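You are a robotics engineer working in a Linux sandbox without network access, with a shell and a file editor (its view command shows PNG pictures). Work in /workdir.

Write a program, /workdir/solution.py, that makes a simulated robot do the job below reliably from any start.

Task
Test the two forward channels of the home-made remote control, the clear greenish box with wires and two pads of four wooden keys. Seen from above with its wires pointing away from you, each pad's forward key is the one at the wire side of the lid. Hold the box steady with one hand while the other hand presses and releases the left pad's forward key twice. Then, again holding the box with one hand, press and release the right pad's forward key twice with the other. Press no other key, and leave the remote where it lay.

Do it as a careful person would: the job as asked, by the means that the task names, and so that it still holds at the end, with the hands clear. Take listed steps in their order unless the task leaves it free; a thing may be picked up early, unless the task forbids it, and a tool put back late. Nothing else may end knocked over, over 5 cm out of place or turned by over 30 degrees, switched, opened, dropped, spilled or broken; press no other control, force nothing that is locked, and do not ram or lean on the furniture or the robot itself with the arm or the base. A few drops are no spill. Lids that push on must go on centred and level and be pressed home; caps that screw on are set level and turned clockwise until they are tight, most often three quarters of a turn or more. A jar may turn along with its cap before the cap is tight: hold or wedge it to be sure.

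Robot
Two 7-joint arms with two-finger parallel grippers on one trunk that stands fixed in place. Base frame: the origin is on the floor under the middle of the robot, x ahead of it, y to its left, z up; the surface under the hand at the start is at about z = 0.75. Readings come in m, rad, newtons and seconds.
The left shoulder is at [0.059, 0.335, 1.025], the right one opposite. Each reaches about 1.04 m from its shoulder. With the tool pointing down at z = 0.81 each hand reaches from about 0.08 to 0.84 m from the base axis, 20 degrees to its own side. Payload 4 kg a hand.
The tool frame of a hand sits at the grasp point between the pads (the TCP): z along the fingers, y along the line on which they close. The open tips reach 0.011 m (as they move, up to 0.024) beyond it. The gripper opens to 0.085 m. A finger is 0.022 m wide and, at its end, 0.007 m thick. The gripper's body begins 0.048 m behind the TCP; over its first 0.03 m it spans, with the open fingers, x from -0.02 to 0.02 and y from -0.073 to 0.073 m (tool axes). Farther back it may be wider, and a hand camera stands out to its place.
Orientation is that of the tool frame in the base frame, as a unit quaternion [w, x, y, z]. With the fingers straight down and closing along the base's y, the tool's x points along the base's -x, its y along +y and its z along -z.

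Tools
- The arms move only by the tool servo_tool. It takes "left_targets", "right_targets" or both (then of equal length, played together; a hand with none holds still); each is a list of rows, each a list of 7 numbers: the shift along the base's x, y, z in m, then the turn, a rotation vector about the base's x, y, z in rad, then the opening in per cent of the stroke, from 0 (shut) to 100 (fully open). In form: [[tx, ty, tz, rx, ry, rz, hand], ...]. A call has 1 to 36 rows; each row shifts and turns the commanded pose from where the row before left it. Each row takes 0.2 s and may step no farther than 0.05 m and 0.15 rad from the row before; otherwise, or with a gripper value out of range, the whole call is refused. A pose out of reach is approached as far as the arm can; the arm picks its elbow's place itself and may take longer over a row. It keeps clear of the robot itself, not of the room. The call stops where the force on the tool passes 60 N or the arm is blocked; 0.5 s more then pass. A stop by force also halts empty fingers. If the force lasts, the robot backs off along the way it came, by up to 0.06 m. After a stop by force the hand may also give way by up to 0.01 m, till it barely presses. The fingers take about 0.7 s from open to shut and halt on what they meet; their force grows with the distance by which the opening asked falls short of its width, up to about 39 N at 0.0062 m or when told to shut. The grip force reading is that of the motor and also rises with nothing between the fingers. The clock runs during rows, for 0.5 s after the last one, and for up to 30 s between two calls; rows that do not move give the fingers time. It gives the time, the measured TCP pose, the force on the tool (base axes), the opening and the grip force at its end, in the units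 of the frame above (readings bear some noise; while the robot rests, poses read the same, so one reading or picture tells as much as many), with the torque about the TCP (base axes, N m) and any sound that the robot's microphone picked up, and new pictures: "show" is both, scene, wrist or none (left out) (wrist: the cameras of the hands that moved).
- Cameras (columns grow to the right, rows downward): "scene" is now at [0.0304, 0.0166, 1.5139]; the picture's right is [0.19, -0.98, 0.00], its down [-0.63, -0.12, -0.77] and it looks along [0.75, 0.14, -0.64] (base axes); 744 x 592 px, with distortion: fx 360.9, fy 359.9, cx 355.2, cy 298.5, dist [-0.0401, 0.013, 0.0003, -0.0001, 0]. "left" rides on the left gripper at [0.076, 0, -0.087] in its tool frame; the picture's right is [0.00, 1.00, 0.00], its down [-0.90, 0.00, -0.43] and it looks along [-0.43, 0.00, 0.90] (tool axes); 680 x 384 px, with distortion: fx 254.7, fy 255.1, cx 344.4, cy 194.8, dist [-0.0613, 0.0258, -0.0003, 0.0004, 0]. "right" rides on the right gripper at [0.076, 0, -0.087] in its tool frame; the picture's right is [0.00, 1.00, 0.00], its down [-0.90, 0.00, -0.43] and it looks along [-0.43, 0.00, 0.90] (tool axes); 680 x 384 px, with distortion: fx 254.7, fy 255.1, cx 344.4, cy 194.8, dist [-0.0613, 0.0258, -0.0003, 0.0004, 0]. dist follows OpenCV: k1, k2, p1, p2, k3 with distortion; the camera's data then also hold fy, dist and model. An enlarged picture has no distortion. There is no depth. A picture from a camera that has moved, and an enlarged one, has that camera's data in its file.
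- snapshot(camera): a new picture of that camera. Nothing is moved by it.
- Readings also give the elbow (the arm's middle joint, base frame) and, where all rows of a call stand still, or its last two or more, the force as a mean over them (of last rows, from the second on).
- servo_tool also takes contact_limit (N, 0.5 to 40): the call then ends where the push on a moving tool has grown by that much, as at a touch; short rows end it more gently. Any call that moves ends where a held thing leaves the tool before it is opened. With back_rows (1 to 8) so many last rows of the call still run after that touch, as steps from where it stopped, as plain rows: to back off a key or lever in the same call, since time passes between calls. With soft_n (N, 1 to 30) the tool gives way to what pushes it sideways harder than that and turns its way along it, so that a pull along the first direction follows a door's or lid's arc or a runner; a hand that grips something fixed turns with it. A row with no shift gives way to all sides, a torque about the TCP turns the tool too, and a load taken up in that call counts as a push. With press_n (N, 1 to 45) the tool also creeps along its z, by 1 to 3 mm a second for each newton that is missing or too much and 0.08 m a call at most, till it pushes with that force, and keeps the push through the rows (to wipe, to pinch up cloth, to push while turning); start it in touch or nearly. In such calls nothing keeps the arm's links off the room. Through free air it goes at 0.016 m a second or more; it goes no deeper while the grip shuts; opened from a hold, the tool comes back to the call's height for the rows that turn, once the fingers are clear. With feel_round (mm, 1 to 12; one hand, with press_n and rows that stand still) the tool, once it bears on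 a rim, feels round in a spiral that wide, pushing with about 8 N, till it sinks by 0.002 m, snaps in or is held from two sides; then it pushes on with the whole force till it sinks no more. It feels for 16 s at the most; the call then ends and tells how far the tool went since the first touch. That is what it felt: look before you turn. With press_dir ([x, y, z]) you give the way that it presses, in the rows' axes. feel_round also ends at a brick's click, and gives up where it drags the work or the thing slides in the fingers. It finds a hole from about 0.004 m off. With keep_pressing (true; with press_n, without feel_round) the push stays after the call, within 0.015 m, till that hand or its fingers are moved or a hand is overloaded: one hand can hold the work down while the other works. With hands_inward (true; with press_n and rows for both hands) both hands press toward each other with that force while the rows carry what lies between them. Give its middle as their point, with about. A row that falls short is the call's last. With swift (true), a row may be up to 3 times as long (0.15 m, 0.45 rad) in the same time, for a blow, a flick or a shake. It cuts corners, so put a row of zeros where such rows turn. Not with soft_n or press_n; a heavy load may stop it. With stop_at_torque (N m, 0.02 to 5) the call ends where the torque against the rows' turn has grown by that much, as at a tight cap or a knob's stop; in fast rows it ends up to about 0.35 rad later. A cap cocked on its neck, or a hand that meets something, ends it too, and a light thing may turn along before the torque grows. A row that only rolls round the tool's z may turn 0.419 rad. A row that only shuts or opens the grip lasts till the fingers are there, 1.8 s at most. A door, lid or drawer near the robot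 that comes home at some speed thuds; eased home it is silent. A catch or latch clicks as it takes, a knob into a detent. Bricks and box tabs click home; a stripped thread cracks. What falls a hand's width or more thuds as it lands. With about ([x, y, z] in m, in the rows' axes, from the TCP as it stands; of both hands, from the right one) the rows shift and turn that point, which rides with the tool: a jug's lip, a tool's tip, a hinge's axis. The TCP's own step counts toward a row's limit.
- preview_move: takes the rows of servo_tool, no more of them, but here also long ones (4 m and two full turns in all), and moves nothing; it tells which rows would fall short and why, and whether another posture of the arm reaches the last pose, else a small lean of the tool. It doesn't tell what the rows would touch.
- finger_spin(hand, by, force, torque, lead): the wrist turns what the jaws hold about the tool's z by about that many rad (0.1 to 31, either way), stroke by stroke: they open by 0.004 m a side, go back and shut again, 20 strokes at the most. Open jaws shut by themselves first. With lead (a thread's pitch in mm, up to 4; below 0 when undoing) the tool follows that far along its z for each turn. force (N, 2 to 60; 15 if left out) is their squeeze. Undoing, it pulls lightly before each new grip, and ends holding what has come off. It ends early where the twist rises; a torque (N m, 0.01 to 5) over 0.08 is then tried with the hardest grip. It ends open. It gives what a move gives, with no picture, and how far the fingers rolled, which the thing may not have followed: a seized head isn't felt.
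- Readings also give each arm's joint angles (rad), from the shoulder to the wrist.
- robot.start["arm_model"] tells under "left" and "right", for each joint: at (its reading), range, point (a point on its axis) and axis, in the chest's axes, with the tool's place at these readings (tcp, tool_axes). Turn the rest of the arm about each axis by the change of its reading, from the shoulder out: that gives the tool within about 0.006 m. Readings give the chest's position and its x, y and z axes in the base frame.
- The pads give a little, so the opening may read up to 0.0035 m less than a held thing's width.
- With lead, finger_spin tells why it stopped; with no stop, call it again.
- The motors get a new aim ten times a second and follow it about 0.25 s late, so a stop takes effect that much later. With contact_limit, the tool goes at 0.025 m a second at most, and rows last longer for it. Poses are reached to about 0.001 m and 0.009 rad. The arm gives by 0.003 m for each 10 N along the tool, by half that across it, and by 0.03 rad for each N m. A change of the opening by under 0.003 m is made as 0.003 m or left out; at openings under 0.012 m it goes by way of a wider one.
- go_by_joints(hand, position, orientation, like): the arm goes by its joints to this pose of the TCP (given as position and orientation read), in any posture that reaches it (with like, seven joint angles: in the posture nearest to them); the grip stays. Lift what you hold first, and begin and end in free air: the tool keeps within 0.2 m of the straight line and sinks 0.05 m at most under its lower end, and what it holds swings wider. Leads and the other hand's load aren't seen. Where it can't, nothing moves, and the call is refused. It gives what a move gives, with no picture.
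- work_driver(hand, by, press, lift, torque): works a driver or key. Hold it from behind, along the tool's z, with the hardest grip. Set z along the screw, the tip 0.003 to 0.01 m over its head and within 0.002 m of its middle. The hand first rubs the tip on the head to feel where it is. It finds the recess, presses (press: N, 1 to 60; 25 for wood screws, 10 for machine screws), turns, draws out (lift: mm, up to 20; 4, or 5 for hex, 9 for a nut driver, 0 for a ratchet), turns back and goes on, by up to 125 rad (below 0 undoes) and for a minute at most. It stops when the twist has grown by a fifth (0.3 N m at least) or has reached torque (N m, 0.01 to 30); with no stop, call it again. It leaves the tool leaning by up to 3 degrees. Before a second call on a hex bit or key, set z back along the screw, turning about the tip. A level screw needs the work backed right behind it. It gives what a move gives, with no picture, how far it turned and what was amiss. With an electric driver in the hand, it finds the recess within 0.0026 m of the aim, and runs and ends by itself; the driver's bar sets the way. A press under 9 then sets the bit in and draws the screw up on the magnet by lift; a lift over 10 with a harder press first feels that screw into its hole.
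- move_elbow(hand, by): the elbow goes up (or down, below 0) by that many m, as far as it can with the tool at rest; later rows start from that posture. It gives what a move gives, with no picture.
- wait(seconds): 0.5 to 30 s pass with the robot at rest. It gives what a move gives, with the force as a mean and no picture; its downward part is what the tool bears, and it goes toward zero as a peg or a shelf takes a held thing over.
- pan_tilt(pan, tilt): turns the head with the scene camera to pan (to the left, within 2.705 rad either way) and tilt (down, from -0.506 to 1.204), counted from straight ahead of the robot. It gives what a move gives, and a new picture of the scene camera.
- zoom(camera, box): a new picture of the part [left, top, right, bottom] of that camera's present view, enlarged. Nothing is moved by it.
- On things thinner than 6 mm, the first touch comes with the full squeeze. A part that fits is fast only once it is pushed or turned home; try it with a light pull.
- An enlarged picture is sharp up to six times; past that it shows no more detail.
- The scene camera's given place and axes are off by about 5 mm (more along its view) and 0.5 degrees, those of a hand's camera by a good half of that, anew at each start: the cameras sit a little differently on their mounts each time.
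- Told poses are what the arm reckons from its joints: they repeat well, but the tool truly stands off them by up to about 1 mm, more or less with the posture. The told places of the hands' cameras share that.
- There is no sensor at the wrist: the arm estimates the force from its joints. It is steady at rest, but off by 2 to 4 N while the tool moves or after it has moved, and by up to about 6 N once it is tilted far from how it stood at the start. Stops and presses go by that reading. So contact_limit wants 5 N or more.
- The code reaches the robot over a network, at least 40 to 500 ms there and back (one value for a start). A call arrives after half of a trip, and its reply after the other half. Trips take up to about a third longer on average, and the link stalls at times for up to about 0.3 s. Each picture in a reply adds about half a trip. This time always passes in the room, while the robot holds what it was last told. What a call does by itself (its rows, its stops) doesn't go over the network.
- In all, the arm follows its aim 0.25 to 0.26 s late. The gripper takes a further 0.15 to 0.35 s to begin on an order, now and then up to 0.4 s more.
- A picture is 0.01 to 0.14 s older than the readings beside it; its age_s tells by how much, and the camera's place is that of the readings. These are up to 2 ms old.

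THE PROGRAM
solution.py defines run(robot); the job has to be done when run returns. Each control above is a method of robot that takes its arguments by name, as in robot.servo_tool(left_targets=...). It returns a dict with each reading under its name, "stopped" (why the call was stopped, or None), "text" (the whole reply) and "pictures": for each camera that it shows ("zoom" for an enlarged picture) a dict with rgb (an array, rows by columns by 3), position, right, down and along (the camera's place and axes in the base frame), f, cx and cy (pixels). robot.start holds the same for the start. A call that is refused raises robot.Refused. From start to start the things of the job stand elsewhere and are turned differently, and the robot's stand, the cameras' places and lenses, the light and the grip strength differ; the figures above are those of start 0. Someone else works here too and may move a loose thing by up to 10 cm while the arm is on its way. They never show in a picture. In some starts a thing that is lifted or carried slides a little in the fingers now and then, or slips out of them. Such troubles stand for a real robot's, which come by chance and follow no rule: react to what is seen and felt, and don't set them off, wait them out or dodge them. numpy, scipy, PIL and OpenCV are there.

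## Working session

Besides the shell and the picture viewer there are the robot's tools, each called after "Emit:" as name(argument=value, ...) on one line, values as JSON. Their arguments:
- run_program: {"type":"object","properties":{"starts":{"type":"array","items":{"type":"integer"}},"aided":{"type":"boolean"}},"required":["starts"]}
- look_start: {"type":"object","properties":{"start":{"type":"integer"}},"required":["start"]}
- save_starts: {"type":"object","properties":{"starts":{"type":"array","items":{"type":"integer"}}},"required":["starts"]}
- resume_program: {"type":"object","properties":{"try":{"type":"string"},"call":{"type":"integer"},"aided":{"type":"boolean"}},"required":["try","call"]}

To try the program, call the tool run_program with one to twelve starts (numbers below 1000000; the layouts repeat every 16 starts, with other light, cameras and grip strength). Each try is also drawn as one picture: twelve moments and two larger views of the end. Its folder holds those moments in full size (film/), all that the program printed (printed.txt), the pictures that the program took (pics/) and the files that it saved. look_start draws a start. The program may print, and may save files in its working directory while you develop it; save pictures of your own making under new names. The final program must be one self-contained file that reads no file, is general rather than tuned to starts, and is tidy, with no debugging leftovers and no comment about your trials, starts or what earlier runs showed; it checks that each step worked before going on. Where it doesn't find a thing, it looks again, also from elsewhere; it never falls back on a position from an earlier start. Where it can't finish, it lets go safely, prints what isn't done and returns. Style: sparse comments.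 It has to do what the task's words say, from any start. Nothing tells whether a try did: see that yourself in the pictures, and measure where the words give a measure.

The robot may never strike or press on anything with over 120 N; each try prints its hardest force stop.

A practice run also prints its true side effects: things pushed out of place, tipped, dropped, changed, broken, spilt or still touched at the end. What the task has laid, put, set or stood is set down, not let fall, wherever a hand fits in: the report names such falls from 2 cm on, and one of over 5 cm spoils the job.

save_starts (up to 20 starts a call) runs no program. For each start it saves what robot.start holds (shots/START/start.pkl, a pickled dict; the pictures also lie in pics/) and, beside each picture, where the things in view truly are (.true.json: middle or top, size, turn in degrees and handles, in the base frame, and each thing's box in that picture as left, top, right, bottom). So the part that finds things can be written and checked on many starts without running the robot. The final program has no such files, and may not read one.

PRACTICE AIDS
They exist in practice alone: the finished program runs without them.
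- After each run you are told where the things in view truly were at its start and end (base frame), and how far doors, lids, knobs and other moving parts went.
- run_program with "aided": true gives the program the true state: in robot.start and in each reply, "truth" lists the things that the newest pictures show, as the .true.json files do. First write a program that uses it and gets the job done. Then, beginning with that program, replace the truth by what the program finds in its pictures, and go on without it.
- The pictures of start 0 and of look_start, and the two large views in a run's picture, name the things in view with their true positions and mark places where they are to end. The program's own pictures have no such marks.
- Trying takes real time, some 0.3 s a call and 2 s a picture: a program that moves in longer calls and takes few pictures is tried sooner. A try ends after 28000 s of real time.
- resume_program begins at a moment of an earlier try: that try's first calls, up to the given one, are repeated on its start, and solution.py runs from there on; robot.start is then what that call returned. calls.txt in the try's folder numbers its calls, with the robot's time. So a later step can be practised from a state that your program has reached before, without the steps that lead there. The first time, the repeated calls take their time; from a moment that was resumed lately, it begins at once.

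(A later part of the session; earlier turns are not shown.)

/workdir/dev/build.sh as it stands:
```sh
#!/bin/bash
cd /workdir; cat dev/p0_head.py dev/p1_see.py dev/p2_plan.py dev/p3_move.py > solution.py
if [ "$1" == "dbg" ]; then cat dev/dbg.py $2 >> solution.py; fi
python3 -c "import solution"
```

```bash
cd /workdir; cp solution.py dev/final_v1.py; cat dev/dbg.py; cat dev/sumlog.py; dev/build.sh dbg; cat dev/p2_plan.py; cat dev/p0_head.py
```

```text
import pickle, time
_run = run
_LOG = open("log.txt", "w")
_KEEP = []
def _log(*a): print(*a, file=_LOG, flush=True)
def _truth(reply):
    for t in reply.get("truth") or []:
        if t["name"] == "remote control": _truth.box = level_pose(*t["centre"][:2], .75, np.radians(t["yaw"]))
_truth.box = None
class _Spy:
    def __init__(s, robot): s.r = robot; s.start = robot.start; s.Refused = robot.Refused; _truth(robot.start); s.n = 0
    def __getattr__(s, name):
        def f(**k):
            import inspect
            who = [fr.function for fr in inspect.stack(0)[1:7] if fr.function not in ("call", "servo", "work", "run", "<module>")]
            try: r = getattr(s.r, name)(**k)
            except Exception as e: _log("REFUSED", name, e); raise
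            s.n += 1; _truth(r)
            notes = [l for l in r["text"].split("\n") if not l.startswith(("left_", "right_", "chest", "head", "t:")) and "joints allow" not in l]
            hs = [h for h in SIDE if h + "_targets" in k or k.get("hand") == h]
            if name in ("servo_tool", "go_by_joints"):
                h = hs[0]; o = "left" if h == "right" else "right"
                _log(s.n, f"t{r['t']:.1f}", "<".join(who[:3]), h[0], r[h + "_position"], "F", r[h + "_wrist_force"], "Fo", r[o + "_wrist_force"], "op", r[h + "_opening"], r[h + "_finger_force"], r[o + "_finger_force"], "J", np.round(r[h + "_joint angles"], 1), r["stopped"] or "", notes or "")
            elif name == "preview_move": _log(s.n, name, hs, notes)
            elif name == "wait":
                if r.get("heard"): _log(s.n, name, "HEARD", r["heard"])
            else:
                _KEEP.append(dict(n=s.n, name=name, k=k, r=r))
                if r.get("heard"): _log(s.n, name, "HEARD", r["heard"])
            return r
        return f
def _wrap(cls, name, show):
    f = getattr(cls, name)
    def g(self, *a, **k):
        r = f(self, *a, **k); _log("##", name, show(self, r, *a)); return r
    setattr(cls, name, g)
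def _err(b):
    if _truth.box is None: return np.round([*b.p * 1000, np.degrees(yaw_of(b))], 1)
    d = _truth.box.relative(b); return "err", np.round([*d.p * 1000, np.degrees(yaw_of(d))], 1), np.round(b.p, 3)
def _desc(b, s):
    P = b.carry(s.pose); a, e, r = Rotation.from_matrix(P.R).as_euler("ZYZ", degrees=True)
    return f"{s.hand[0]}({(a+180)%360:.0f},{e-90:.0f},{(r+360)%360-180:.0f})"
_wrap(Arms, "look", lambda s, r, *a: (a[0], _err(r), round(_refine.last, 2)))
_wrap(Arms, "survey", lambda s, r: _err(r))
_wrap(Arms, "check_camera", lambda s, r, h: np.round(s.camera_place[h] * 1000, 1))
_wrap(Job, "choose", lambda s, r, b, k, h: r and (k, r[0].gap, _desc(b, r[0]), _desc(b, r[1]), round(1000 * float(hand_gap(r[0], [r[1].pose], SHUT_HAND)), 1)))
_refine = refine_remote
def refine_remote(*a):
    r = _refine(*a); _refine.last = r[1]; return r
def run(robot):
    try: _run(_Spy(robot))
    finally: pickle.dump(_KEEP, open("keep.pkl", "wb"))

import sys,re,glob,ast
verbose='-v' in sys.argv
for d in [a for a in sys.argv[1:] if a!='-v']:
    print('==',d,open(d+'/printed.txt').read().strip().replace('\n',' | ')[:300])
    looks=[];strokes=[];other=[]
    for l in open(d+'/log.txt'):
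        l=l.strip();c=re.sub(r"np\.float64|array|'err',|[()'\[\]]","",l);c=re.sub(r',? +',' ',c).replace('0.07200000000000001','grip')
        if l.startswith('## look'): w=c.split();looks.append(w[2][0]+' '+' '.join(w[3:7])+' a'+w[-1])
        elif l.startswith('## hover'): w=c.split();other.append('hover '+w[3][0]+' '+' '.join(w[4:8])+' a'+w[-1]) if verbose else 0
        elif l.startswith('## choose'):
            if c[10:] not in other: other.append(c[10:])
        elif l.startswith('## check'): other.append('cal '+c[16:])
        elif l.startswith('## survey'): other.append('survey '+' '.join(c.split()[2:6]))
        elif 'sink<stroke' in l:
            w=c.split();strokes.append(f"{float(w[6])*1000:.1f}/{w[10]}N"+'*'*l.count('click'))
        elif 'set_fingers<settle' in l: w=c.split();other.append('GRIP '+' '.join(w[15:18])+' F '+' '.join(w[8:11]))
        elif 'preview' in l:
            if 'every row is in reach' not in l: other.append(c[:200])
        elif 'REFUSED' in l or 'HEARD' in l or not re.search(r'\]$',l) or l.count('[')>4: other.append('!! '+c[:300])
    print('  looks',' | '.join(looks));print('  strokes',' '.join(strokes));print('  ',' | '.join(other))


# ---------------------------------------------------------------- planning, in the remote's frame

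def lean(azimuth, elevation, roll=0):
    """Tool axes of a hand whose wrist lies that way from its tips, camera on top, then rolled (degrees)."""
    return Rotation.from_euler("ZYZ", [azimuth, -90 - elevation, roll], degrees=True).as_matrix()


def between(a, b, count):
    turn = Rotation.from_matrix(b.R @ a.R.T).as_rotvec()
    return [Pose(a.p + t * (b.p - a.p), Rotation.from_rotvec(t * turn).as_matrix() @ a.R)
            for t in np.linspace(0, 1, count)]


def hand_distance(points, gap):
    """From points in the tool frame to the hand with its fingers that far apart; sizes are in mm."""
    x, y, z = np.moveaxis(np.float32(points) / np.float32(MM), -1, 0)
    y = abs(y)

    def outside(value, low, high):
        return np.maximum(np.maximum(low - value, value - high), 0) ** 2

    def block(xs, ys, zs, x=x, z=z):
        return outside(x, *xs) + outside(y, *ys) + outside(z, *zs)

    def bar(a, b, radius, half_width):
        dy, dz = b[0] - a[0], b[1] - a[1]
        t = np.clip(((y - a[0]) * dy + (z - a[1]) * dz) / (dy * dy + dz * dz), 0, 1)
        across = np.hypot(y - a[0] - t * dy, z - a[1] - t * dz)
        return outside(x, -half_width, half_width) + outside(across, 0, radius)

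    def drum(radius, zs):
        return outside(np.hypot(x, y), 0, radius) + outside(z, *zs)

    pad = gap / MM / 2
    drop = (57.2 ** 2 - (pad - 5.5) ** 2) ** 0.5 - 57
    root, knuckle, crank = (pad + 7, drop - 20), (pad + 24, drop - 26), (54 + 0.19 * pad, -62 - 0.565 * pad)
    camera = {"x": 0.9 * (x - 80) + 0.43 * (z + 99), "z": 0.9 * (z + 99) - 0.43 * (x - 80)}
    parts = [block((-11, 11), (pad, pad + 7.5), (drop - 14, drop + 24)),
             block((-8, 8), (pad, pad + 13.5), (drop - 20, drop + 18)),
             bar(root, knuckle, 8, 14), bar(knuckle, crank, 7.5, 14), bar(crank, (30, -84), 8, 14),
             bar((13, -77), root, 7, 18), bar((0, -85), (17, -85), 26, 19),
             block((-16, 16), (0, 26), (-80, -48)), drum(38, (-250, -100)), drum(48, (-355, -250)),
             block((-55, -30), (0, 22), (-119, -81)), block((30, 73), (0, 47), (-164, -137)),
             block((-13, 13), (0, 13), (-13, 13), **camera), block((-55, 0), (0, 7), (-8, 4), **camera)]
    return np.sqrt(np.min(parts, axis=0)) * MM


def hand_skin(gap):
    """Points on the hand's surface, densest at the fingers."""
    points = np.mgrid[-75:115:5, -95:96:5, -370:45:5].reshape(3, -1).T * MM
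    distance = hand_distance(points, gap)
    near = (distance > MM) & (distance < 10 * MM)
    points, distance = points[near], distance[near, None]
    slope = np.stack([hand_distance(points + 0.1 * MM * axis, gap) for axis in np.eye(3)], axis=1) - distance
    points -= distance * slope / np.maximum(np.linalg.norm(slope, axis=1, keepdims=True), 1e-9)
    points = points[hand_distance(points, gap) < 0.5 * MM]
    cell = np.select([points[:, 2:] > -0.04, points[:, 2:] > -0.17], [5, 9], 24)
    return points[np.unique(np.c_[np.floor(points / MM / cell), cell], axis=0, return_index=True)[1]]


def key_points(skip):
    """Points all over the tops of the keys, except the one named."""
    s, t = np.mgrid[0:1:7j, 0:1:7j].reshape(2, -1)
    weights = np.c_[(1 - s) * (1 - t), s * (1 - t), s * t, (1 - s) * t]
    return np.vstack([weights @ quad for name, quad in KEYS.items() if name != skip])


SHUT_HAND, OPEN_HAND = hand_skin(0.0), hand_skin(0.085)
HAND_BODY = SHUT_HAND[SHUT_HAND[:, 2] < -0.02]
FINGERTIP = np.array([(x, y, 24) for x in (-11, 11) for y in (-6, 6)]) * MM
PAD_HEEL = np.array([-11, 0, 15]) * MM
SHANK, WRIST = np.array([[0, 0, -0.2], [0, 0, -0.3095]])
REACH = 0.72

# Room that a plan needs, and room beyond which more is no better.
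ROOM = {"hands": (0.005, 0.03), "keys": (0.002, 0.005), "clutter": (0.005, 0.035), "reach": (0.0, 0.04),
        "arms": (0.13, 0.22)}

Stance = namedtuple("Stance", "hand pose gap merit arm")


def merit(**room):
    shares = np.array([(value - ROOM[name][0]) / np.ptp(ROOM[name]) for name, value in room.items()])
    return np.sqrt(np.minimum(shares, 1)).sum() if shares.min() >= 0 else -np.inf


def stances(box, poses, gap, key=None):
    """The poses that a hand can reach without brushing the clutter or any key but the one named."""
    others = key_points(skip=key)
    for pose in poses:
        for hand, shoulder in SHOULDERS.items():
            wrist, shoulder = pose.out(WRIST), box.into(shoulder)
            reach = REACH - np.linalg.norm(wrist - shoulder)
            if reach < 0:
                continue
            room = {} if gap else {"keys": hand_distance(pose.shifted(-2 * MM * UP).into(others), 0).min(),
                                   "clutter": pose.out(HAND_BODY)[:, 2].min() - KEY_TOP}
            arm = np.vstack([np.linspace(pose.out(SHANK), wrist, 3), np.linspace(wrist, shoulder, 8)])
            stance = Stance(hand, pose, gap, merit(reach=reach, **room), arm)
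            if stance.merit > -np.inf:
                yield stance


def fingertip_on(spot, axes):
    """The pose of the shut hand whose lowest corner or edge lies on the spot."""
    corners = FINGERTIP @ axes.T
    return Pose(spot - corners[corners[:, 2] < corners[:, 2].min() + 0.5 * MM].mean(axis=0), axes)


def end_grips(box):
    """Two fingers across one end of the box, the hand leaning out and away from the keys."""
    leans = [(end, lean(90 - 90 * end, elevation)) for end in (-1, 1) for elevation in (38, 48, 60)]
    return stances(box, [Pose(np.array([43 * end, -2, 5.5]) * MM - axes @ PAD_HEEL, axes) for end, axes in leans],
                   GRIP_WIDTH)


def lid_holds(box):
    """Shut fingertips bearing on the bare lid, for where no end is in reach."""
    return stances(box, [fingertip_on(np.array([x, -27 * MM, LID_TOP]), lean(azimuth, elevation))
                         for x in (-0.034, 0.034) for azimuth in range(0, 360, 20) for elevation in (35, 50)], 0.0)


def presses(box, key):
    # A little toward the wires, where the key has no neighbours.
    spot = KEYS[key].mean(axis=0) + [0, MM, 0]
    return stances(box, [fingertip_on(spot, lean(azimuth, elevation, roll)) for roll in (0, -30, 30, -50, 50, -70, 70)
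                         for elevation in (50, 57, 43, 65, 35) for azimuth in range(0, 360, 10)], 0.0, key)


def viewing_pose(stance):
    """Where the hand waits and its camera sees the keys between the open fingers."""
    return stance.pose.shifted(0.075 * UP if stance.gap else 0.025 * UP - 0.09 * stance.pose.R[:, 2])


def hovering_pose(stance):
    return stance.pose.shifted((0.032 if stance.gap else 0.012) * UP)


def hand_gap(hold, poses, skin):
    return hand_distance([hold.pose.relative(pose).out(skin) for pose in poses], hold.gap).min()


def pairings(holds, pressing):
    """The best ways for one hand to hold while the other comes in and presses, best first."""
    ranked = []
    for press in pressing:
        poses = [press.pose.shifted(-2 * MM * UP), *between(hovering_pose(press), viewing_pose(press), 5)[1:3]]
        for hold in holds:
            arms = np.linalg.norm(hold.arm[:, None] - press.arm, axis=2).min()
            if hold.hand != press.hand and arms >= ROOM["arms"][0]:
                hands = hand_gap(hold, poses, SHUT_HAND)
                ranked.append((hold.merit + press.merit + merit(arms=arms) + 2 * merit(hands=hands), hold, press))
    ranked.sort(key=lambda entry: -entry[0])
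    return [(hold, press) for score, hold, press in ranked[:30] if score > -np.inf]


def way_is_clear(hold, press, start):
    view = viewing_pose(press)
    return (hand_gap(hold, between(start, view, 25), OPEN_HAND) > 3 * ROOM["hands"][0]
            and hand_gap(hold, between(view, hovering_pose(press), 20), SHUT_HAND) > ROOM["hands"][0])
"""Hold the remote control with one hand and press each pad's forward key twice with the other."""
from collections import Counter, namedtuple

import cv2
import numpy as np
from scipy import ndimage
from scipy.optimize import least_squares
from scipy.spatial.transform import Rotation

MM = 0.001
UP = np.array([0.0, 0.0, 1.0])
TABLE_Z = 0.75
SIDE = {"left": 1, "right": -1}
SHOULDERS = {hand: np.array([0.059, 0.335 * side, 1.025]) for hand, side in SIDE.items()}

# The remote's own frame: x along the box, y toward the wires, z up from the table.
KEY_TOP = 26 * MM
LID_TOP = 20 * MM
BOX_HALF = np.array([49.5, 36.0]) * MM
GRIP_WIDTH = 72 * MM
STROKE = 85 * MM
CLEAR = 5 * MM
CELL = np.array([0.0, -22.0, 14.0]) * MM
KEY_CORNERS = {
    "left forward": [(-40.8, 24.9), (-23.4, 23.8), (-22.7, 13.5), (-39.9, 13.7)],
    "left outer": [(-50.4, 15.3), (-40.2, 13.1), (-42.2, -2.0), (-52.6, -0.5)],
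    "left inner": [(-23.7, 13.2), (-13.6, 14.3), (-13.2, -3.4), (-23.3, -4.6)],
    "left reverse": [(-39.9, -2.6), (-23.7, -2.6), (-23.7, -12.2), (-40.7, -13.0)],
    "right forward": [(26.4, 25.5), (43.1, 24.8), (43.0, 15.1), (26.5, 15.6)],
    "right inner": [(16.8, 14.6), (26.4, 15.4), (27.1, -1.8), (18.1, -2.0)],
    "right outer": [(43.2, 14.6), (52.5, 14.6), (51.6, -2.7), (42.4, -2.0)],
    "right reverse": [(26.1, -2.2), (42.2, -2.6), (41.4, -11.9), (25.7, -11.8)],
}
KEYS = {name: np.c_[np.array(c) * MM, [KEY_TOP] * 4] for name, c in KEY_CORNERS.items()}

# The light strips on the open finger pads, in the tool frame; they show how a hand camera really sits.
PAD_STRIPS = np.array([[(11, y, -26.5), (11, y, 7.3), (11, y + 5.1, 7.3), (11, y + 5.1, -26.5)]
                       for y in (-48.3, 43.2)]) * MM


class Setback(Exception):
    """A step did not work out; the hands draw back before anything else is tried."""


class Pose(namedtuple("Pose", "p R")):
    def out(self, points):
        return np.asarray(points) @ self.R.T + self.p

    def into(self, points):
        return (np.asarray(points) - self.p) @ self.R

    def shifted(self, by):
        return Pose(self.p + by, self.R)

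    def carry(self, pose):
        return Pose(self.out(pose.p), self.R @ pose.R)

    def relative(self, pose):
        return Pose(self.into(pose.p), self.R.T @ pose.R)


def turn_z(angle):
    c, s = np.cos(angle), np.sin(angle)
    return np.array([[c, -s, 0], [s, c, 0], [0, 0, 1]])


def level_pose(x, y, z, yaw):
    return Pose(np.array([x, y, z], float), turn_z(yaw))


def yaw_of(pose):
    return np.arctan2(pose.R[1, 0], pose.R[0, 0])


def apart(a, b):
    """How far the remote's corners lie from each other in two poses."""
    corners = [[sx * BOX_HALF[0], sy * BOX_HALF[1], 0] for sx in (-1, 1) for sy in (-1, 1)]
    return np.linalg.norm(a.out(corners) - b.out(corners), axis=1).max()
```

Emit:
run_program(starts=[114011], aided=true)

```text
start 114011: the program ran to its end; ended at 153 s after 72 calls; force stops 0; side effects: none; picture: runs/029_start114011/film.png
truly, at the start (base frame, m): remote control middle [0.834, -0.106, 0.76], turned -112.0 degrees; left pad forward key middle [0.864, -0.083, 0.775], slid to -0.0 (shut 0.0, open 0.002); spare motor middle [0.835, -0.411, 0.758], turned -30.0 degrees; spare motor middle [0.84, -0.51, 0.758], turned -110.0 degrees; left pad reverse key middle [0.84, -0.073, 0.775], slid to -0.0 (shut 0.0, open 0.002); lithium cell middle [0.814, -0.098, 0.759], turned -112.0 degrees; craft stick offcut middle [0.825, 0.302, 0.751], turned 10.0 degrees; lithium cell middle [0.876, -0.315, 0.761], turned -89.0 degrees; left pad outer key middle [0.858, -0.065, 0.775], slid to -0.0 (shut 0.0, open 0.002); remote control lid middle [0.833, -0.104, 0.77], turned to -0.0 degrees (shut 0.0, open 125.0); left pad inner key middle [0.846, -0.09, 0.775], slid to -0.0 (shut 0.0, open 0.002); near gear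 motor middle [0.844, -0.207, 0.755], turned 89.0 degrees; craft stick middle [0.89, 0.185, 0.751], turned -87.0 degrees; solder coil middle [0.89, -0.44, 0.754], turned -90.0 degrees; near small motor middle [0.848, -0.187, 0.758], turned 71.0 degrees; craft stick middle [0.897, 0.212, 0.751], turned -80.0 degrees
truly, at the end (base frame, m): remote control middle [0.834, -0.105, 0.76], turned -112.0 degrees; left pad forward key middle [0.864, -0.083, 0.775], slid to -0.0 (shut 0.0, open 0.002); right pad forward key middle [0.84, -0.145, 0.775], slid to -0.0 (shut 0.0, open 0.002); craft stick offcut middle [0.825, 0.302, 0.751], turned 10.0 degrees; spare motor middle [0.835, -0.411, 0.758], turned -30.0 degrees; wire snippet middle [0.86, -0.38, 0.751], turned -70.0 degrees; near gear motor flag middle [0.822, -0.207, 0.755], turned to 4188.6 degrees (shut 0.0, open 360.0); lithium cell middle [0.876, -0.315, 0.761], turned -89.0 degrees; spare motor middle [0.84, -0.51, 0.758], turned -110.0 degrees; near gear motor middle [0.844, -0.207, 0.755], turned 89.0 degrees; right pad outer key middle [0.822, -0.151, 0.775], slid to -0.0 (shut 0.0, open 0.002); right pad reverse key middle [0.815, -0.134, 0.775], slid to -0.0 (shut 0.0, open 0.002); near small motor flag middle [0.843, -0.185, 0.758], turned to -0.0 degrees (shut 0.0, open 360.0); near small motor middle [0.848, -0.187, 0.758], turned 71.0 degrees; solder coil middle [0.89, -0.44, 0.754], turned -90.0 degrees; cardboard plate middle [0.9, 0.39, 0.751], turned -86.0 degrees
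truly, parts that move: left pad forward key slides from 0 (shut) to 2 (open) mm: -0 at the start, -0 to 1.5 on the way, -0 at the end; left pad reverse key slides from 0 (shut) to 2 (open) mm: -0 at the start, -0 to -0 on the way, -0 at the end; left pad outer key slides from 0 (shut) to 2 (open) mm: -0 at the start, -0 to -0 on the way, -0 at the end; remote control lid turns from 0 (shut) to 125 (open) degrees: -0 at the start, -0 to -0 on the way, -0 at the end; left pad inner key slides from 0 (shut) to 2 (open) mm: -0 at the start, -0 to -0 on the way, -0 at the end; right pad forward key slides from 0 (shut) to 2 (open) mm: -0 at the start, -0 to 1.5 on the way, -0 at the end; right pad outer key slides from 0 (shut) to 2 (open) mm: -0 at the start, -0 to -0 on the way, -0 at the end; right pad reverse key slides from 0 (shut) to 2 (open) mm: -0 at the start, -0 to -0 on the way, -0 at the end
Both forward keys have been pressed and released twice.
The remote lies 1 mm from where it lay.
```

```bash
cd /workdir; python3 dev/sumlog.py runs/029_start114011; cat runs/029_start114011/log.txt | cut -c1-330; diff <(cut -d' ' -f1,2 runs/029_start114011/calls.txt) <(cut -d' ' -f1,2 runs/028_start114011/calls.txt) | head -20
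```

```text
== runs/029_start114011 Both forward keys have been pressed and released twice. | The remote lies 1 mm from where it lay.
  looks r -0.6 0.4 -1.1 0. a1.0 | r -0.5 0.2 -1.4 0. a1.0 | r -0.7 0.1 -1.2 0. a1.0 | l 0.2 0.1 -0.8 -0.5 a1.0 | l 0.4 0.3 -0.5 -0.5 a1.0 | r -0.3 -0. -1.1 -0. a1.0
  strokes 799.5/5.4N** 806.3/1.7N 799.4/6.4N** 806.0/1.2N 798.0/6.2N** 804.5/1.3N 797.8/5.2N** 804.5/1.5N
   cal 74.8 4.3 -87.8 | cal 73.8 -2.7 -88.2 | survey 0.9 -6. 0. -0.1 | left forward grip r248,38,0 l138,43,-30 52.4 | GRIP op 0.0717 17.5 F 4.5 -1.6 -1.4 | right forward grip r248,38,0 l128,35,-30 8.3
1 t7.8 get_ready l [0.5798, 0.3601, 0.9798] F [-1.9, -0.6, -0.1] Fo [0.8, -1.0, -1.3] op 0.0851 0.1 0.0 J [-0.1  0.3 -0.   1.8 -0.   0.6  0.1]  
2 t16.3 get_ready r [0.5803, -0.3603, 0.9802] F [2.7, -1.3, -1.5] Fo [-2.3, -0.5, 0.4] op 0.0851 0.0 0.1 J [-0.1  0.3 -0.   1.8 -0.   0.6  0.1]  
6 t20.8 move<advance<check_camera l [0.5802, 0.3604, 0.9804] F [-3.3, -1.7, 0.4] Fo [3.2, 0.9, -0.8] op 0.0851 0.1 0.1 J [-0.5  0.3 -0.4  2.3 -0.2 -0.3  0.3]  
10 t25.3 move<withdraw<check_camera l [0.5797, 0.3603, 0.9801] F [-2.9, -1.2, -1.8] Fo [3.2, 0.2, -0.9] op 0.0851 0.0 0.1 J [-0.   0.3  0.1  1.8 -0.1  0.6  0.2]  
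## check_camera [ 74.8   4.3 -87.8]
## check_camera [ 73.8  -2.7 -88.2]
## survey ('err', array([ 0.9, -6. ,  0. , -0.1]), array([ 0.828, -0.105,  0.75 ]))
16 preview_move ['right'] ['every row is in reach']
17 preview_move ['left'] ['every row is in reach']
## choose ('left forward', 0.07200000000000001, 'r(248,38,0)', 'l(138,43,-30)', 52.4)
18 t37.9 move<advance<take_hold r [0.8081, -0.1488, 0.8481] F [2.3, -0.4, -1.2] Fo [-1.7, -2.1, -1.3] op 0.0851 0.0 0.1 J [-0.4  1.3 -0.9  0.9 -0.1  0.8  1.4]  
## look ('right', ('err', array([-0.6,  0.4, -1.1,  0. ]), array([ 0.835, -0.106,  0.749])), np.float64(1.0))
22 preview_move ['right'] ['every row is in reach']
23 preview_move ['left'] ['every row is in reach']
## choose ('left forward', 0.07200000000000001, 'r(248,38,0)', 'l(138,43,-30)', 52.4)
24 t43.5 move<take_hold r [0.8145, -0.1483, 0.8472] F [3.9, -0.6, -2.1] Fo [-1.7, -2.0, -1.2] op 0.0851 0.2 0.2 J [-0.3  1.3 -0.9  0.9 -0.1  0.8  1.4]  
## look ('right', ('err', array([-0.5,  0.2, -1.4,  0. ]), array([ 0.834, -0.106,  0.749])), np.float64(1.0))
28 t48.2 move<advance<take_hold r [0.8146, -0.1493, 0.8041] F [3.9, -1.1, -1.0] Fo [-1.8, -1.9, -1.4] op 0.0851 0.1 0.1 J [-0.3  1.4 -0.9  0.9 -0.   0.8  1.4]  
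## look ('right', ('err', array([-0.7,  0.1, -1.2,  0. ]), array([ 0.834, -0.105,  0.749])), np.float64(1.0))
32 t52.6 move<settle<take_hold r [0.8145, -0.1492, 0.8042] F [3.9, -0.7, -0.9] Fo [-1.7, -2.0, -1.4] op 0.0851 0.1 0.0 J [-0.3  1.4 -0.9  0.9 -0.   0.8  1.4]  
33 t54.9 move<advance<settle r [0.8147, -0.1492, 0.7723] F [4.0, -2.6, -0.9] Fo [-1.8, -1.9, -1.3] op 0.0851 0.1 0.1 J [-0.3  1.4 -0.9  0.8 -0.   0.8  1.5]  
34 t56.8 set_fingers<settle<take_hold r [0.8146, -0.1494, 0.7723] F [4.5, -1.6, -1.4] Fo [-1.7, -2.0, -1.4] op 0.0717 17.5 0.0 J [-0.3  1.4 -0.9  0.8 -0.   0.8  1.5]  
35 t60.5 move<advance<test_key l [0.8096, -0.0337, 0.8874] F [-3.7, 0.0, -0.9] Fo [4.2, 0.2, -0.2] op 0.0851 0.0 18.1 J [ 0.2  1.  -0.3  1.1 -0.3  0.3  0.2]  
## look ('left', ('err', array([ 0.2,  0.1, -0.8, -0.5]), array([ 0.834, -0.105,  0.749])), np.float64(1.0))
39 t66.4 set_fingers<test_key l [0.8093, -0.0331, 0.8873] F [-3.9, 1.1, 0.1] Fo [4.1, 0.2, -0.1] op 0.0 18.1 18.1 J [ 0.2  1.  -0.3  1.1 -0.3  0.3  0.2]  
40 t71.3 move<advance<test_key l [0.8574, -0.0779, 0.8122] F [-4.1, 0.6, -0.2] Fo [4.0, 0.0, -0.3] op 0.0 18.9 17.8 J [ 0.3  1.3 -0.2  0.8 -0.3  0.4  0.1]  
41 t72.5 move<advance<test_key l [0.8591, -0.0764, 0.8061] F [-3.3, -0.5, 0.1] Fo [3.9, 0.3, -0.4] op 0.0 18.9 17.9 J [ 0.3  1.3 -0.3  0.8 -0.3  0.4  0.1]  
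42 t77.1 sink<stroke<test_key l [0.8594, -0.0766, 0.7995] F [-4.6, -0.4, 5.4] Fo [5.0, -0.2, -0.2] op 0.0 18.5 18.3 J [ 0.3  1.3 -0.3  0.8 -0.3  0.3  0.2]  ['heard: click, click']
43 t79.9 sink<stroke<test_key l [0.8591, -0.0771, 0.8063] F [-4.0, -1.5, 1.7] Fo [3.7, 0.3, -0.3] op 0.0 18.3 18.4 J [ 0.3  1.3 -0.2  0.8 -0.3  0.4  0.1]  
44 t84.4 sink<stroke<test_key l [0.8595, -0.077, 0.7994] F [-5.5, -1.9, 6.4] Fo [4.7, -0.2, -0.2] op 0.0 18.6 18.1 J [ 0.3  1.3 -0.3  0.8 -0.3  0.3  0.2]  ['heard: click, click']
45 t87.2 sink<stroke<test_key l [0.8588, -0.0763, 0.806] F [-3.6, -1.6, 1.2] Fo [4.0, -0.2, -0.3] op 0.0 18.2 18.4 J [ 0.3  1.3 -0.3  0.8 -0.3  0.4  0.1]  
46 t88.3 move<withdraw<test_key l [0.8571, -0.0785, 0.8117] F [-3.5, 0.4, -0.5] Fo [4.3, 0.0, -0.3] op 0.0 18.2 17.2 J [ 0.3  1.3 -0.2  0.8 -0.3  0.4  0.1]  
47 t90.6 move<withdraw<test_key l [0.809, -0.0327, 0.8871] F [-4.2, -0.2, 0.1] Fo [4.2, -0.1, -0.5] op 0.0 18.5 17.6 J [ 0.2  1.  -0.3  1.1 -0.3  0.3  0.2]  
48 t95.0 move<withdraw<test_key l [0.5813, 0.3588, 0.9798] F [-2.1, -2.0, -0.9] Fo [4.7, -0.7, 0.1] op 0.0 18.8 17.3 J [-0.1  0.3  0.   1.8 -0.1  0.6  0.1]  
49 t98.3 set_fingers<withdraw<test_key l [0.5813, 0.36, 0.9799] F [-2.5, -1.9, -0.2] Fo [4.8, -0.8, 0.0] op 0.0847 0.1 17.7 J [-0.1  0.3  0.   1.8 -0.1  0.6  0.2]  
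50 preview_move ['left'] ['every row is in reach']
## choose ('right forward', 0.07200000000000001, 'r(248,38,0)', 'l(128,35,-30)', 8.3)
51 t102.9 move<advance<test_key l [0.7879, -0.0778, 0.8765] F [-4.3, 0.8, 2.6] Fo [4.4, -0.3, 0.2] op 0.0847 0.0 17.6 J [ 0.1  1.1 -0.6  1.2 -0.2  0.2  0.5]  
## look ('left', ('err', array([ 0.4,  0.3, -0.5, -0.5]), array([ 0.834, -0.106,  0.749])), np.float64(1.0))
55 t108.6 set_fingers<test_key l [0.7876, -0.077, 0.876] F [-4.9, 0.6, 3.4] Fo [4.5, -0.7, -0.1] op 0.0 19.4 18.8 J [ 0.1  1.1 -0.6  1.2 -0.2  0.2  0.5]  
56 t113.5 move<advance<test_key l [0.8331, -0.1361, 0.8112] F [-4.3, 0.4, 1.7] Fo [4.6, -0.4, 0.5] op 0.0 18.6 17.5 J [ 0.2  1.3 -0.6  0.8 -0.2  0.2  0.5]  
57 t114.8 move<advance<test_key l [0.8335, -0.1359, 0.8047] F [-2.8, -0.4, 2.2] Fo [4.7, -0.2, 0.4] op 0.0 18.4 17.7 J [ 0.2  1.4 -0.6  0.8 -0.2  0.3  0.5]  
58 t119.3 sink<stroke<test_key l [0.8335, -0.1355, 0.798] F [-6.5, 2.3, 6.2] Fo [5.9, -0.6, 0.1] op 0.0 18.6 18.2 J [ 0.2  1.4 -0.6  0.8 -0.2  0.3  0.5]  ['heard: click, click']
59 t122.0 sink<stroke<test_key l [0.8329, -0.136, 0.8045] F [-3.1, -1.3, 1.3] Fo [4.5, -0.3, 0.2] op 0.0 18.4 17.7 J [ 0.2  1.4 -0.6  0.8 -0.2  0.3  0.5]  
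60 t126.5 sink<stroke<test_key l [0.8336, -0.1361, 0.7978] F [-4.2, -0.6, 5.2] Fo [5.9, -0.8, 0.1] op 0.0 18.6 17.2 J [ 0.2  1.4 -0.6  0.8 -0.2  0.3  0.5]  ['heard: click, click']
61 t129.2 sink<stroke<test_key l [0.8331, -0.1353, 0.8045] F [-3.4, 0.8, 1.5] Fo [4.2, -0.3, 0.4] op 0.0 18.4 18.2 J [ 0.2  1.4 -0.6  0.8 -0.2  0.3  0.5]  
62 t131.1 move<withdraw<test_key l [0.8335, -0.1364, 0.8119] F [-3.7, 1.2, 1.7] Fo [4.8, -0.6, 0.2] op 0.0 18.6 17.4 J [ 0.2  1.3 -0.6  0.8 -0.2  0.2  0.5]  
63 t134.2 move<withdraw<test_key l [0.7874, -0.0772, 0.8763] F [-3.6, -0.1, 0.0] Fo [4.4, -0.8, 0.4] op 0.0 18.9 17.6 J [ 0.1  1.1 -0.7  1.2 -0.2  0.1  0.5]  
64 t138.1 move<withdraw<test_key l [0.5806, 0.3603, 0.9793] F [-0.3, -1.4, 0.9] Fo [3.1, -0.6, 0.4] op 0.0 18.5 17.8 J [-0.1  0.3  0.   1.8 -0.1  0.6  0.2]  
65 t140.7 set_fingers<withdraw<test_key l [0.5812, 0.3597, 0.9792] F [-1.1, -1.4, 0.2] Fo [3.4, -0.2, 0.6] op 0.0851 0.1 18.0 J [-0.   0.3  0.   1.8 -0.1  0.6  0.2]  
66 t142.6 set_fingers<withdraw r [0.8146, -0.1494, 0.7723] F [3.3, -0.4, 0.3] Fo [-0.9, -1.2, 0.2] op 0.0851 0.0 0.1 J [-0.3  1.4 -0.9  0.8 -0.   0.8  1.5]  
67 t144.2 move<withdraw r [0.8139, -0.1492, 0.8041] F [4.5, -1.3, -0.9] Fo [-1.1, -1.5, 0.1] op 0.0851 0.0 0.0 J [-0.3  1.4 -0.9  0.9 -0.   0.8  1.4]  
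68 t145.7 move<withdraw r [0.8151, -0.1491, 0.8473] F [4.2, -1.1, -1.6] Fo [-1.0, -1.6, 0.6] op 0.0851 0.0 0.0 J [-0.3  1.3 -0.9  0.9 -0.1  0.8  1.4]  
## look ('right', ('err', array([-0.3, -0. , -1.1, -0. ]), array([ 0.834, -0.105,  0.749])), np.float64(1.0))
72 t153.1 move<withdraw<let_go r [0.5802, -0.3598, 0.9791] F [3.0, 0.8, 0.4] Fo [-3.3, -0.5, -0.6] op 0.0851 0.0 0.0 J [-0.1  0.3 -0.   1.8 -0.   0.6  0.1]  
6,56c6,56
< 6 20.8
< 7 22.2
< 8 22.6
< 9 23.2
< 10 25.3
< 11 26.7
< 12 27.1
< 13 27.7
< 14 29.5
< 15 30.1
< 16 34.2
< 17 34.6
< 18 37.9
< 19 39.4
< 20 39.8
< 21 41.1
< 22 42.0
< 23 42.4
< 24 43.5
```

View /workdir/runs/028_start114011/film.png

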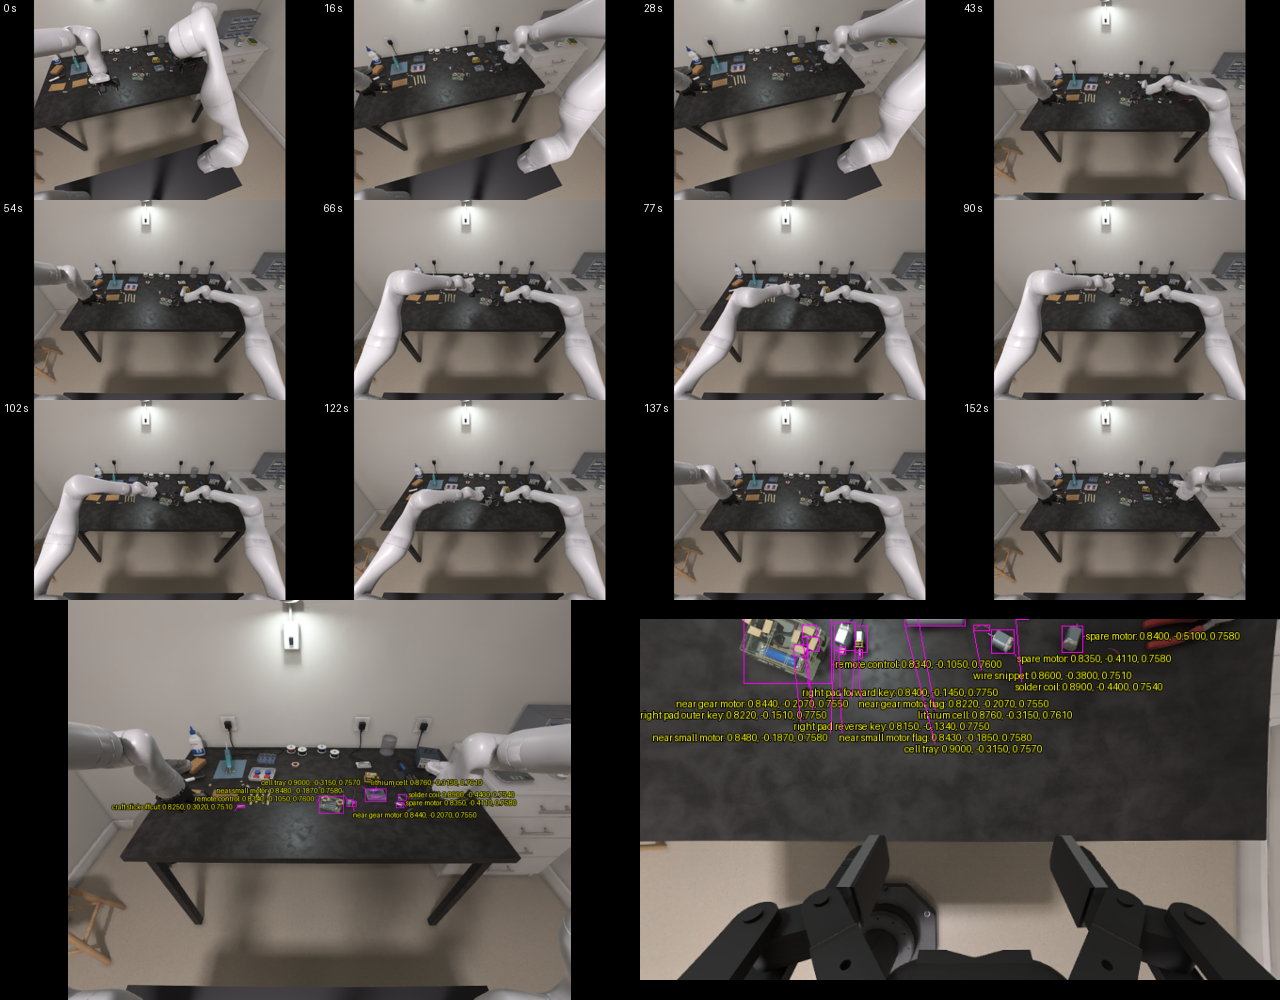

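```bash
cd /workdir; cat > solution.py <<'E'
def run(robot):
    s = robot.start
    print({k: s.get(k) for k in ("t", "heard", "left_position", "left_wrist_force", "right_wrist_force", "right_opening", "right_finger_force", "left_finger_force")})
E
```

```text
(no output)
```

Emit:
resume_program(try="028_start114011", call=58)

```text
start 114011: the program ran to its end; ended at 119 s after 0 calls; force stops 0; side effects: remote is still touched; remote lid is still touched; key right up is still touched; picture: runs/030_start114011/film.png
truly, at the start (base frame, m): remote control middle [0.834, -0.106, 0.76], turned -112.0 degrees; left pad forward key middle [0.864, -0.083, 0.775], slid to -0.0 (shut 0.0, open 0.002); spare motor middle [0.835, -0.411, 0.758], turned -30.0 degrees; spare motor middle [0.84, -0.51, 0.758], turned -110.0 degrees; left pad reverse key middle [0.84, -0.073, 0.775], slid to -0.0 (shut 0.0, open 0.002); lithium cell middle [0.814, -0.098, 0.759], turned -112.0 degrees; craft stick offcut middle [0.825, 0.302, 0.751], turned 10.0 degrees; lithium cell middle [0.876, -0.315, 0.761], turned -89.0 degrees; left pad outer key middle [0.858, -0.065, 0.775], slid to -0.0 (shut 0.0, open 0.002); remote control lid middle [0.833, -0.104, 0.77], turned to -0.0 degrees (shut 0.0, open 125.0); left pad inner key middle [0.846, -0.09, 0.775], slid to -0.0 (shut 0.0, open 0.002); near gear motor middle [0.844, -0.207, 0.755], turned 89.0 degrees; craft stick middle [0.89, 0.185, 0.751], turned -87.0 degrees; solder coil middle [0.89, -0.44, 0.754], turned -90.0 degrees; near small motor middle [0.848, -0.187, 0.758], turned 71.0 degrees; craft stick middle [0.897, 0.212, 0.751], turned -80.0 degrees
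truly, at the end (base frame, m): remote control middle [0.834, -0.105, 0.76], turned -112.0 degrees; left pad forward key middle [0.864, -0.083, 0.775], slid to -0.0 (shut 0.0, open 0.002); right pad outer key middle [0.823, -0.151, 0.775], slid to -0.0 (shut 0.0, open 0.002); right pad reverse key middle [0.815, -0.134, 0.775], slid to -0.0 (shut 0.0, open 0.002); remote control lid middle [0.833, -0.104, 0.77], turned to -0.0 degrees (shut 0.0, open 125.0); near small motor flag middle [0.843, -0.185, 0.758], turned to -0.0 degrees (shut 0.0, open 360.0); near small motor middle [0.848, -0.187, 0.758], turned 71.0 degrees; left pad inner key middle [0.846, -0.09, 0.775], slid to -0.0 (shut 0.0, open 0.002); lithium cell middle [0.814, -0.097, 0.759], turned -112.0 degrees; near gear motor middle [0.844, -0.207, 0.755], turned 89.0 degrees; left pad reverse key middle [0.84, -0.073, 0.775], slid to -0.0 (shut 0.0, open 0.002); left pad outer key middle [0.858, -0.065, 0.775], slid to -0.0 (shut 0.0, open 0.002); far gear motor flag middle [0.9, -0.165, 0.755], turned to 1230.8 degrees (shut 0.0, open 360.0); far gear motor middle [0.922, -0.163, 0.755], turned 96.0 degrees; green and black wire middle [0.924, -0.177, 0.753]; blue and red wire middle [0.925, -0.179, 0.753]
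truly, parts that move: left pad forward key slides from 0 (shut) to 2 (open) mm: -0 at the start, -0 to 1.5 on the way, -0 at the end; left pad reverse key slides from 0 (shut) to 2 (open) mm: -0 at the start, -0 to -0 on the way, -0 at the end; left pad outer key slides from 0 (shut) to 2 (open) mm: -0 at the start, -0 to -0 on the way, -0 at the end; remote control lid turns from 0 (shut) to 125 (open) degrees: -0 at the start, -0 to -0 on the way, -0 at the end; left pad inner key slides from 0 (shut) to 2 (open) mm: -0 at the start, -0 to -0 on the way, -0 at the end; right pad outer key slides from 0 (shut) to 2 (open) mm: -0 at the start, -0 to -0 on the way, -0 at the end; right pad reverse key slides from 0 (shut) to 2 (open) mm: -0 at the start, -0 to -0 on the way, -0 at the end; near small motor flag turns from 0 (shut) to 360 (open) degrees: -0 at the start, -0 to -0 on the way, -0 at the end
{'t': 119.3, 'heard': 'click, click, click, click', 'left_position': [0.8337, -0.1355, 0.7979], 'left_wrist_force': [-3.7, -0.5, 6.2], 'right_wrist_force': [5.2, -0.6, -0.7], 'right_opening': 0.0717, 'right_finger_force': 17.6, 'left_finger_force': 18.2}
```

Emit:
resume_program(try="028_start114011", call=60)

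```text
start 114011: the program ran to its end; ended at 127 s after 0 calls; force stops 0; side effects: remote is still touched; remote lid is still touched; key right up is still touched; picture: runs/031_start114011/film.png
truly, at the start (base frame, m): remote control middle [0.834, -0.106, 0.76], turned -112.0 degrees; left pad forward key middle [0.864, -0.083, 0.775], slid to -0.0 (shut 0.0, open 0.002); spare motor middle [0.835, -0.411, 0.758], turned -30.0 degrees; spare motor middle [0.84, -0.51, 0.758], turned -110.0 degrees; left pad reverse key middle [0.84, -0.073, 0.775], slid to -0.0 (shut 0.0, open 0.002); lithium cell middle [0.814, -0.098, 0.759], turned -112.0 degrees; craft stick offcut middle [0.825, 0.302, 0.751], turned 10.0 degrees; lithium cell middle [0.876, -0.315, 0.761], turned -89.0 degrees; left pad outer key middle [0.858, -0.065, 0.775], slid to -0.0 (shut 0.0, open 0.002); remote control lid middle [0.833, -0.104, 0.77], turned to -0.0 degrees (shut 0.0, open 125.0); left pad inner key middle [0.846, -0.09, 0.775], slid to -0.0 (shut 0.0, open 0.002); near gear motor middle [0.844, -0.207, 0.755], turned 89.0 degrees; craft stick middle [0.89, 0.185, 0.751], turned -87.0 degrees; solder coil middle [0.89, -0.44, 0.754], turned -90.0 degrees; near small motor middle [0.848, -0.187, 0.758], turned 71.0 degrees; craft stick middle [0.897, 0.212, 0.751], turned -80.0 degrees
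truly, at the end (base frame, m): remote control middle [0.834, -0.105, 0.76], turned -112.0 degrees; left pad forward key middle [0.864, -0.083, 0.775], slid to -0.0 (shut 0.0, open 0.002); right pad outer key middle [0.823, -0.151, 0.775], slid to -0.0 (shut 0.0, open 0.002); right pad reverse key middle [0.815, -0.134, 0.775], slid to -0.0 (shut 0.0, open 0.002); right pad inner key middle [0.832, -0.128, 0.775], slid to -0.0 (shut 0.0, open 0.002); remote control lid middle [0.833, -0.104, 0.77], turned to -0.0 degrees (shut 0.0, open 125.0); near small motor flag middle [0.843, -0.185, 0.758], turned to -0.0 degrees (shut 0.0, open 360.0); near small motor middle [0.848, -0.187, 0.758], turned 71.0 degrees; left pad inner key middle [0.846, -0.09, 0.775], slid to -0.0 (shut 0.0, open 0.002); lithium cell middle [0.814, -0.097, 0.759], turned -112.0 degrees; near gear motor flag middle [0.822, -0.207, 0.755], turned to 4067.6 degrees (shut 0.0, open 360.0); near gear motor middle [0.844, -0.207, 0.755], turned 89.0 degrees; left pad outer key middle [0.858, -0.065, 0.775], slid to -0.0 (shut 0.0, open 0.002); far gear motor flag middle [0.9, -0.165, 0.755], turned to 3292.9 degrees (shut 0.0, open 360.0); far gear motor middle [0.922, -0.162, 0.755], turned 97.0 degrees; green and black wire middle [0.924, -0.177, 0.753]
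truly, parts that move: left pad forward key slides from 0 (shut) to 2 (open) mm: -0 at the start, -0 to -0 on the way, -0 at the end; left pad reverse key slides from 0 (shut) to 2 (open) mm: -0 at the start, -0 to -0 on the way, -0 at the end; left pad outer key slides from 0 (shut) to 2 (open) mm: -0 at the start, -0 to -0 on the way, -0 at the end; remote control lid turns from 0 (shut) to 125 (open) degrees: -0 at the start, -0 to -0 on the way, -0 at the end; left pad inner key slides from 0 (shut) to 2 (open) mm: -0 at the start, -0 to -0 on the way, -0 at the end; right pad forward key slides from 0 (shut) to 2 (open) mm: 1.5 at the start, -0 to 1.5 on the way, 1.5 at the end; right pad outer key slides from 0 (shut) to 2 (open) mm: -0 at the start, -0 to -0 on the way, -0 at the end; right pad reverse key slides from 0 (shut) to 2 (open) mm: -0 at the start, -0 to -0 on the way, -0 at the end
{'t': 126.5, 'heard': 'click, click', 'left_position': [0.8338, -0.1359, 0.7979], 'left_wrist_force': [-4.0, -0.9, 6.5], 'right_wrist_force': [5.1, -0.9, -0.7], 'right_opening': 0.0717, 'right_finger_force': 17.6, 'left_finger_force': 18.2}
```

```bash
cd /workdir; ls -lt dev | head -40; ls runs | sed 's/_start.*//' | uniq -c; for f in dev/exp*.py dev/x*.py; do [ -f $f ] && echo "#### $f" && head -50 $f; done 2>/dev/null | head -200
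```

```text
total 112
-rw-r--r-- 1 agent agent 33409 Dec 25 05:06 final_v1.py
-rw-r--r-- 1 agent agent 14235 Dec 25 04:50 p3_move.py
-rw-r--r-- 1 agent agent  8553 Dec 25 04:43 p1_see.py
-rw-r--r-- 1 agent agent  7805 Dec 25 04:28 p2_plan.py
-rw-r--r-- 1 agent agent  2940 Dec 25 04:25 dbg.py
-rw-r--r-- 1 agent agent  1294 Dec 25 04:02 t_flip.py
-rw-r--r-- 1 agent agent  2816 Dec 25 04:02 p0_head.py
-rw-r--r-- 1 agent agent  1435 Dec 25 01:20 sumlog.py
-rwxr-xr-x 1 agent agent   195 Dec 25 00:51 build.sh
-rw-r--r-- 1 agent agent  1436 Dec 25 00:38 t_see.py
-rw-r--r-- 1 agent agent  1775 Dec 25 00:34 rect.py
-rw-r--r-- 1 agent agent  2947 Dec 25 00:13 base2.py
-rw-r--r-- 1 agent agent   543 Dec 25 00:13 mont.py
-rw-r--r-- 1 agent agent  2221 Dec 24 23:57 base.py
      1 002
      1 003
      1 004
      1 005
      1 006
      8 007
      1 008
      1 009
      1 010
      1 011
      4 012
      1 013
      1 014
      1 015
      1 016
      1 017
      1 018
      1 019
      1 020
      6 021
      1 022
      2 023
      6 024
      6 025
      8 026
      8 027
     12 028
      1 029
      1 030
      1 031
```

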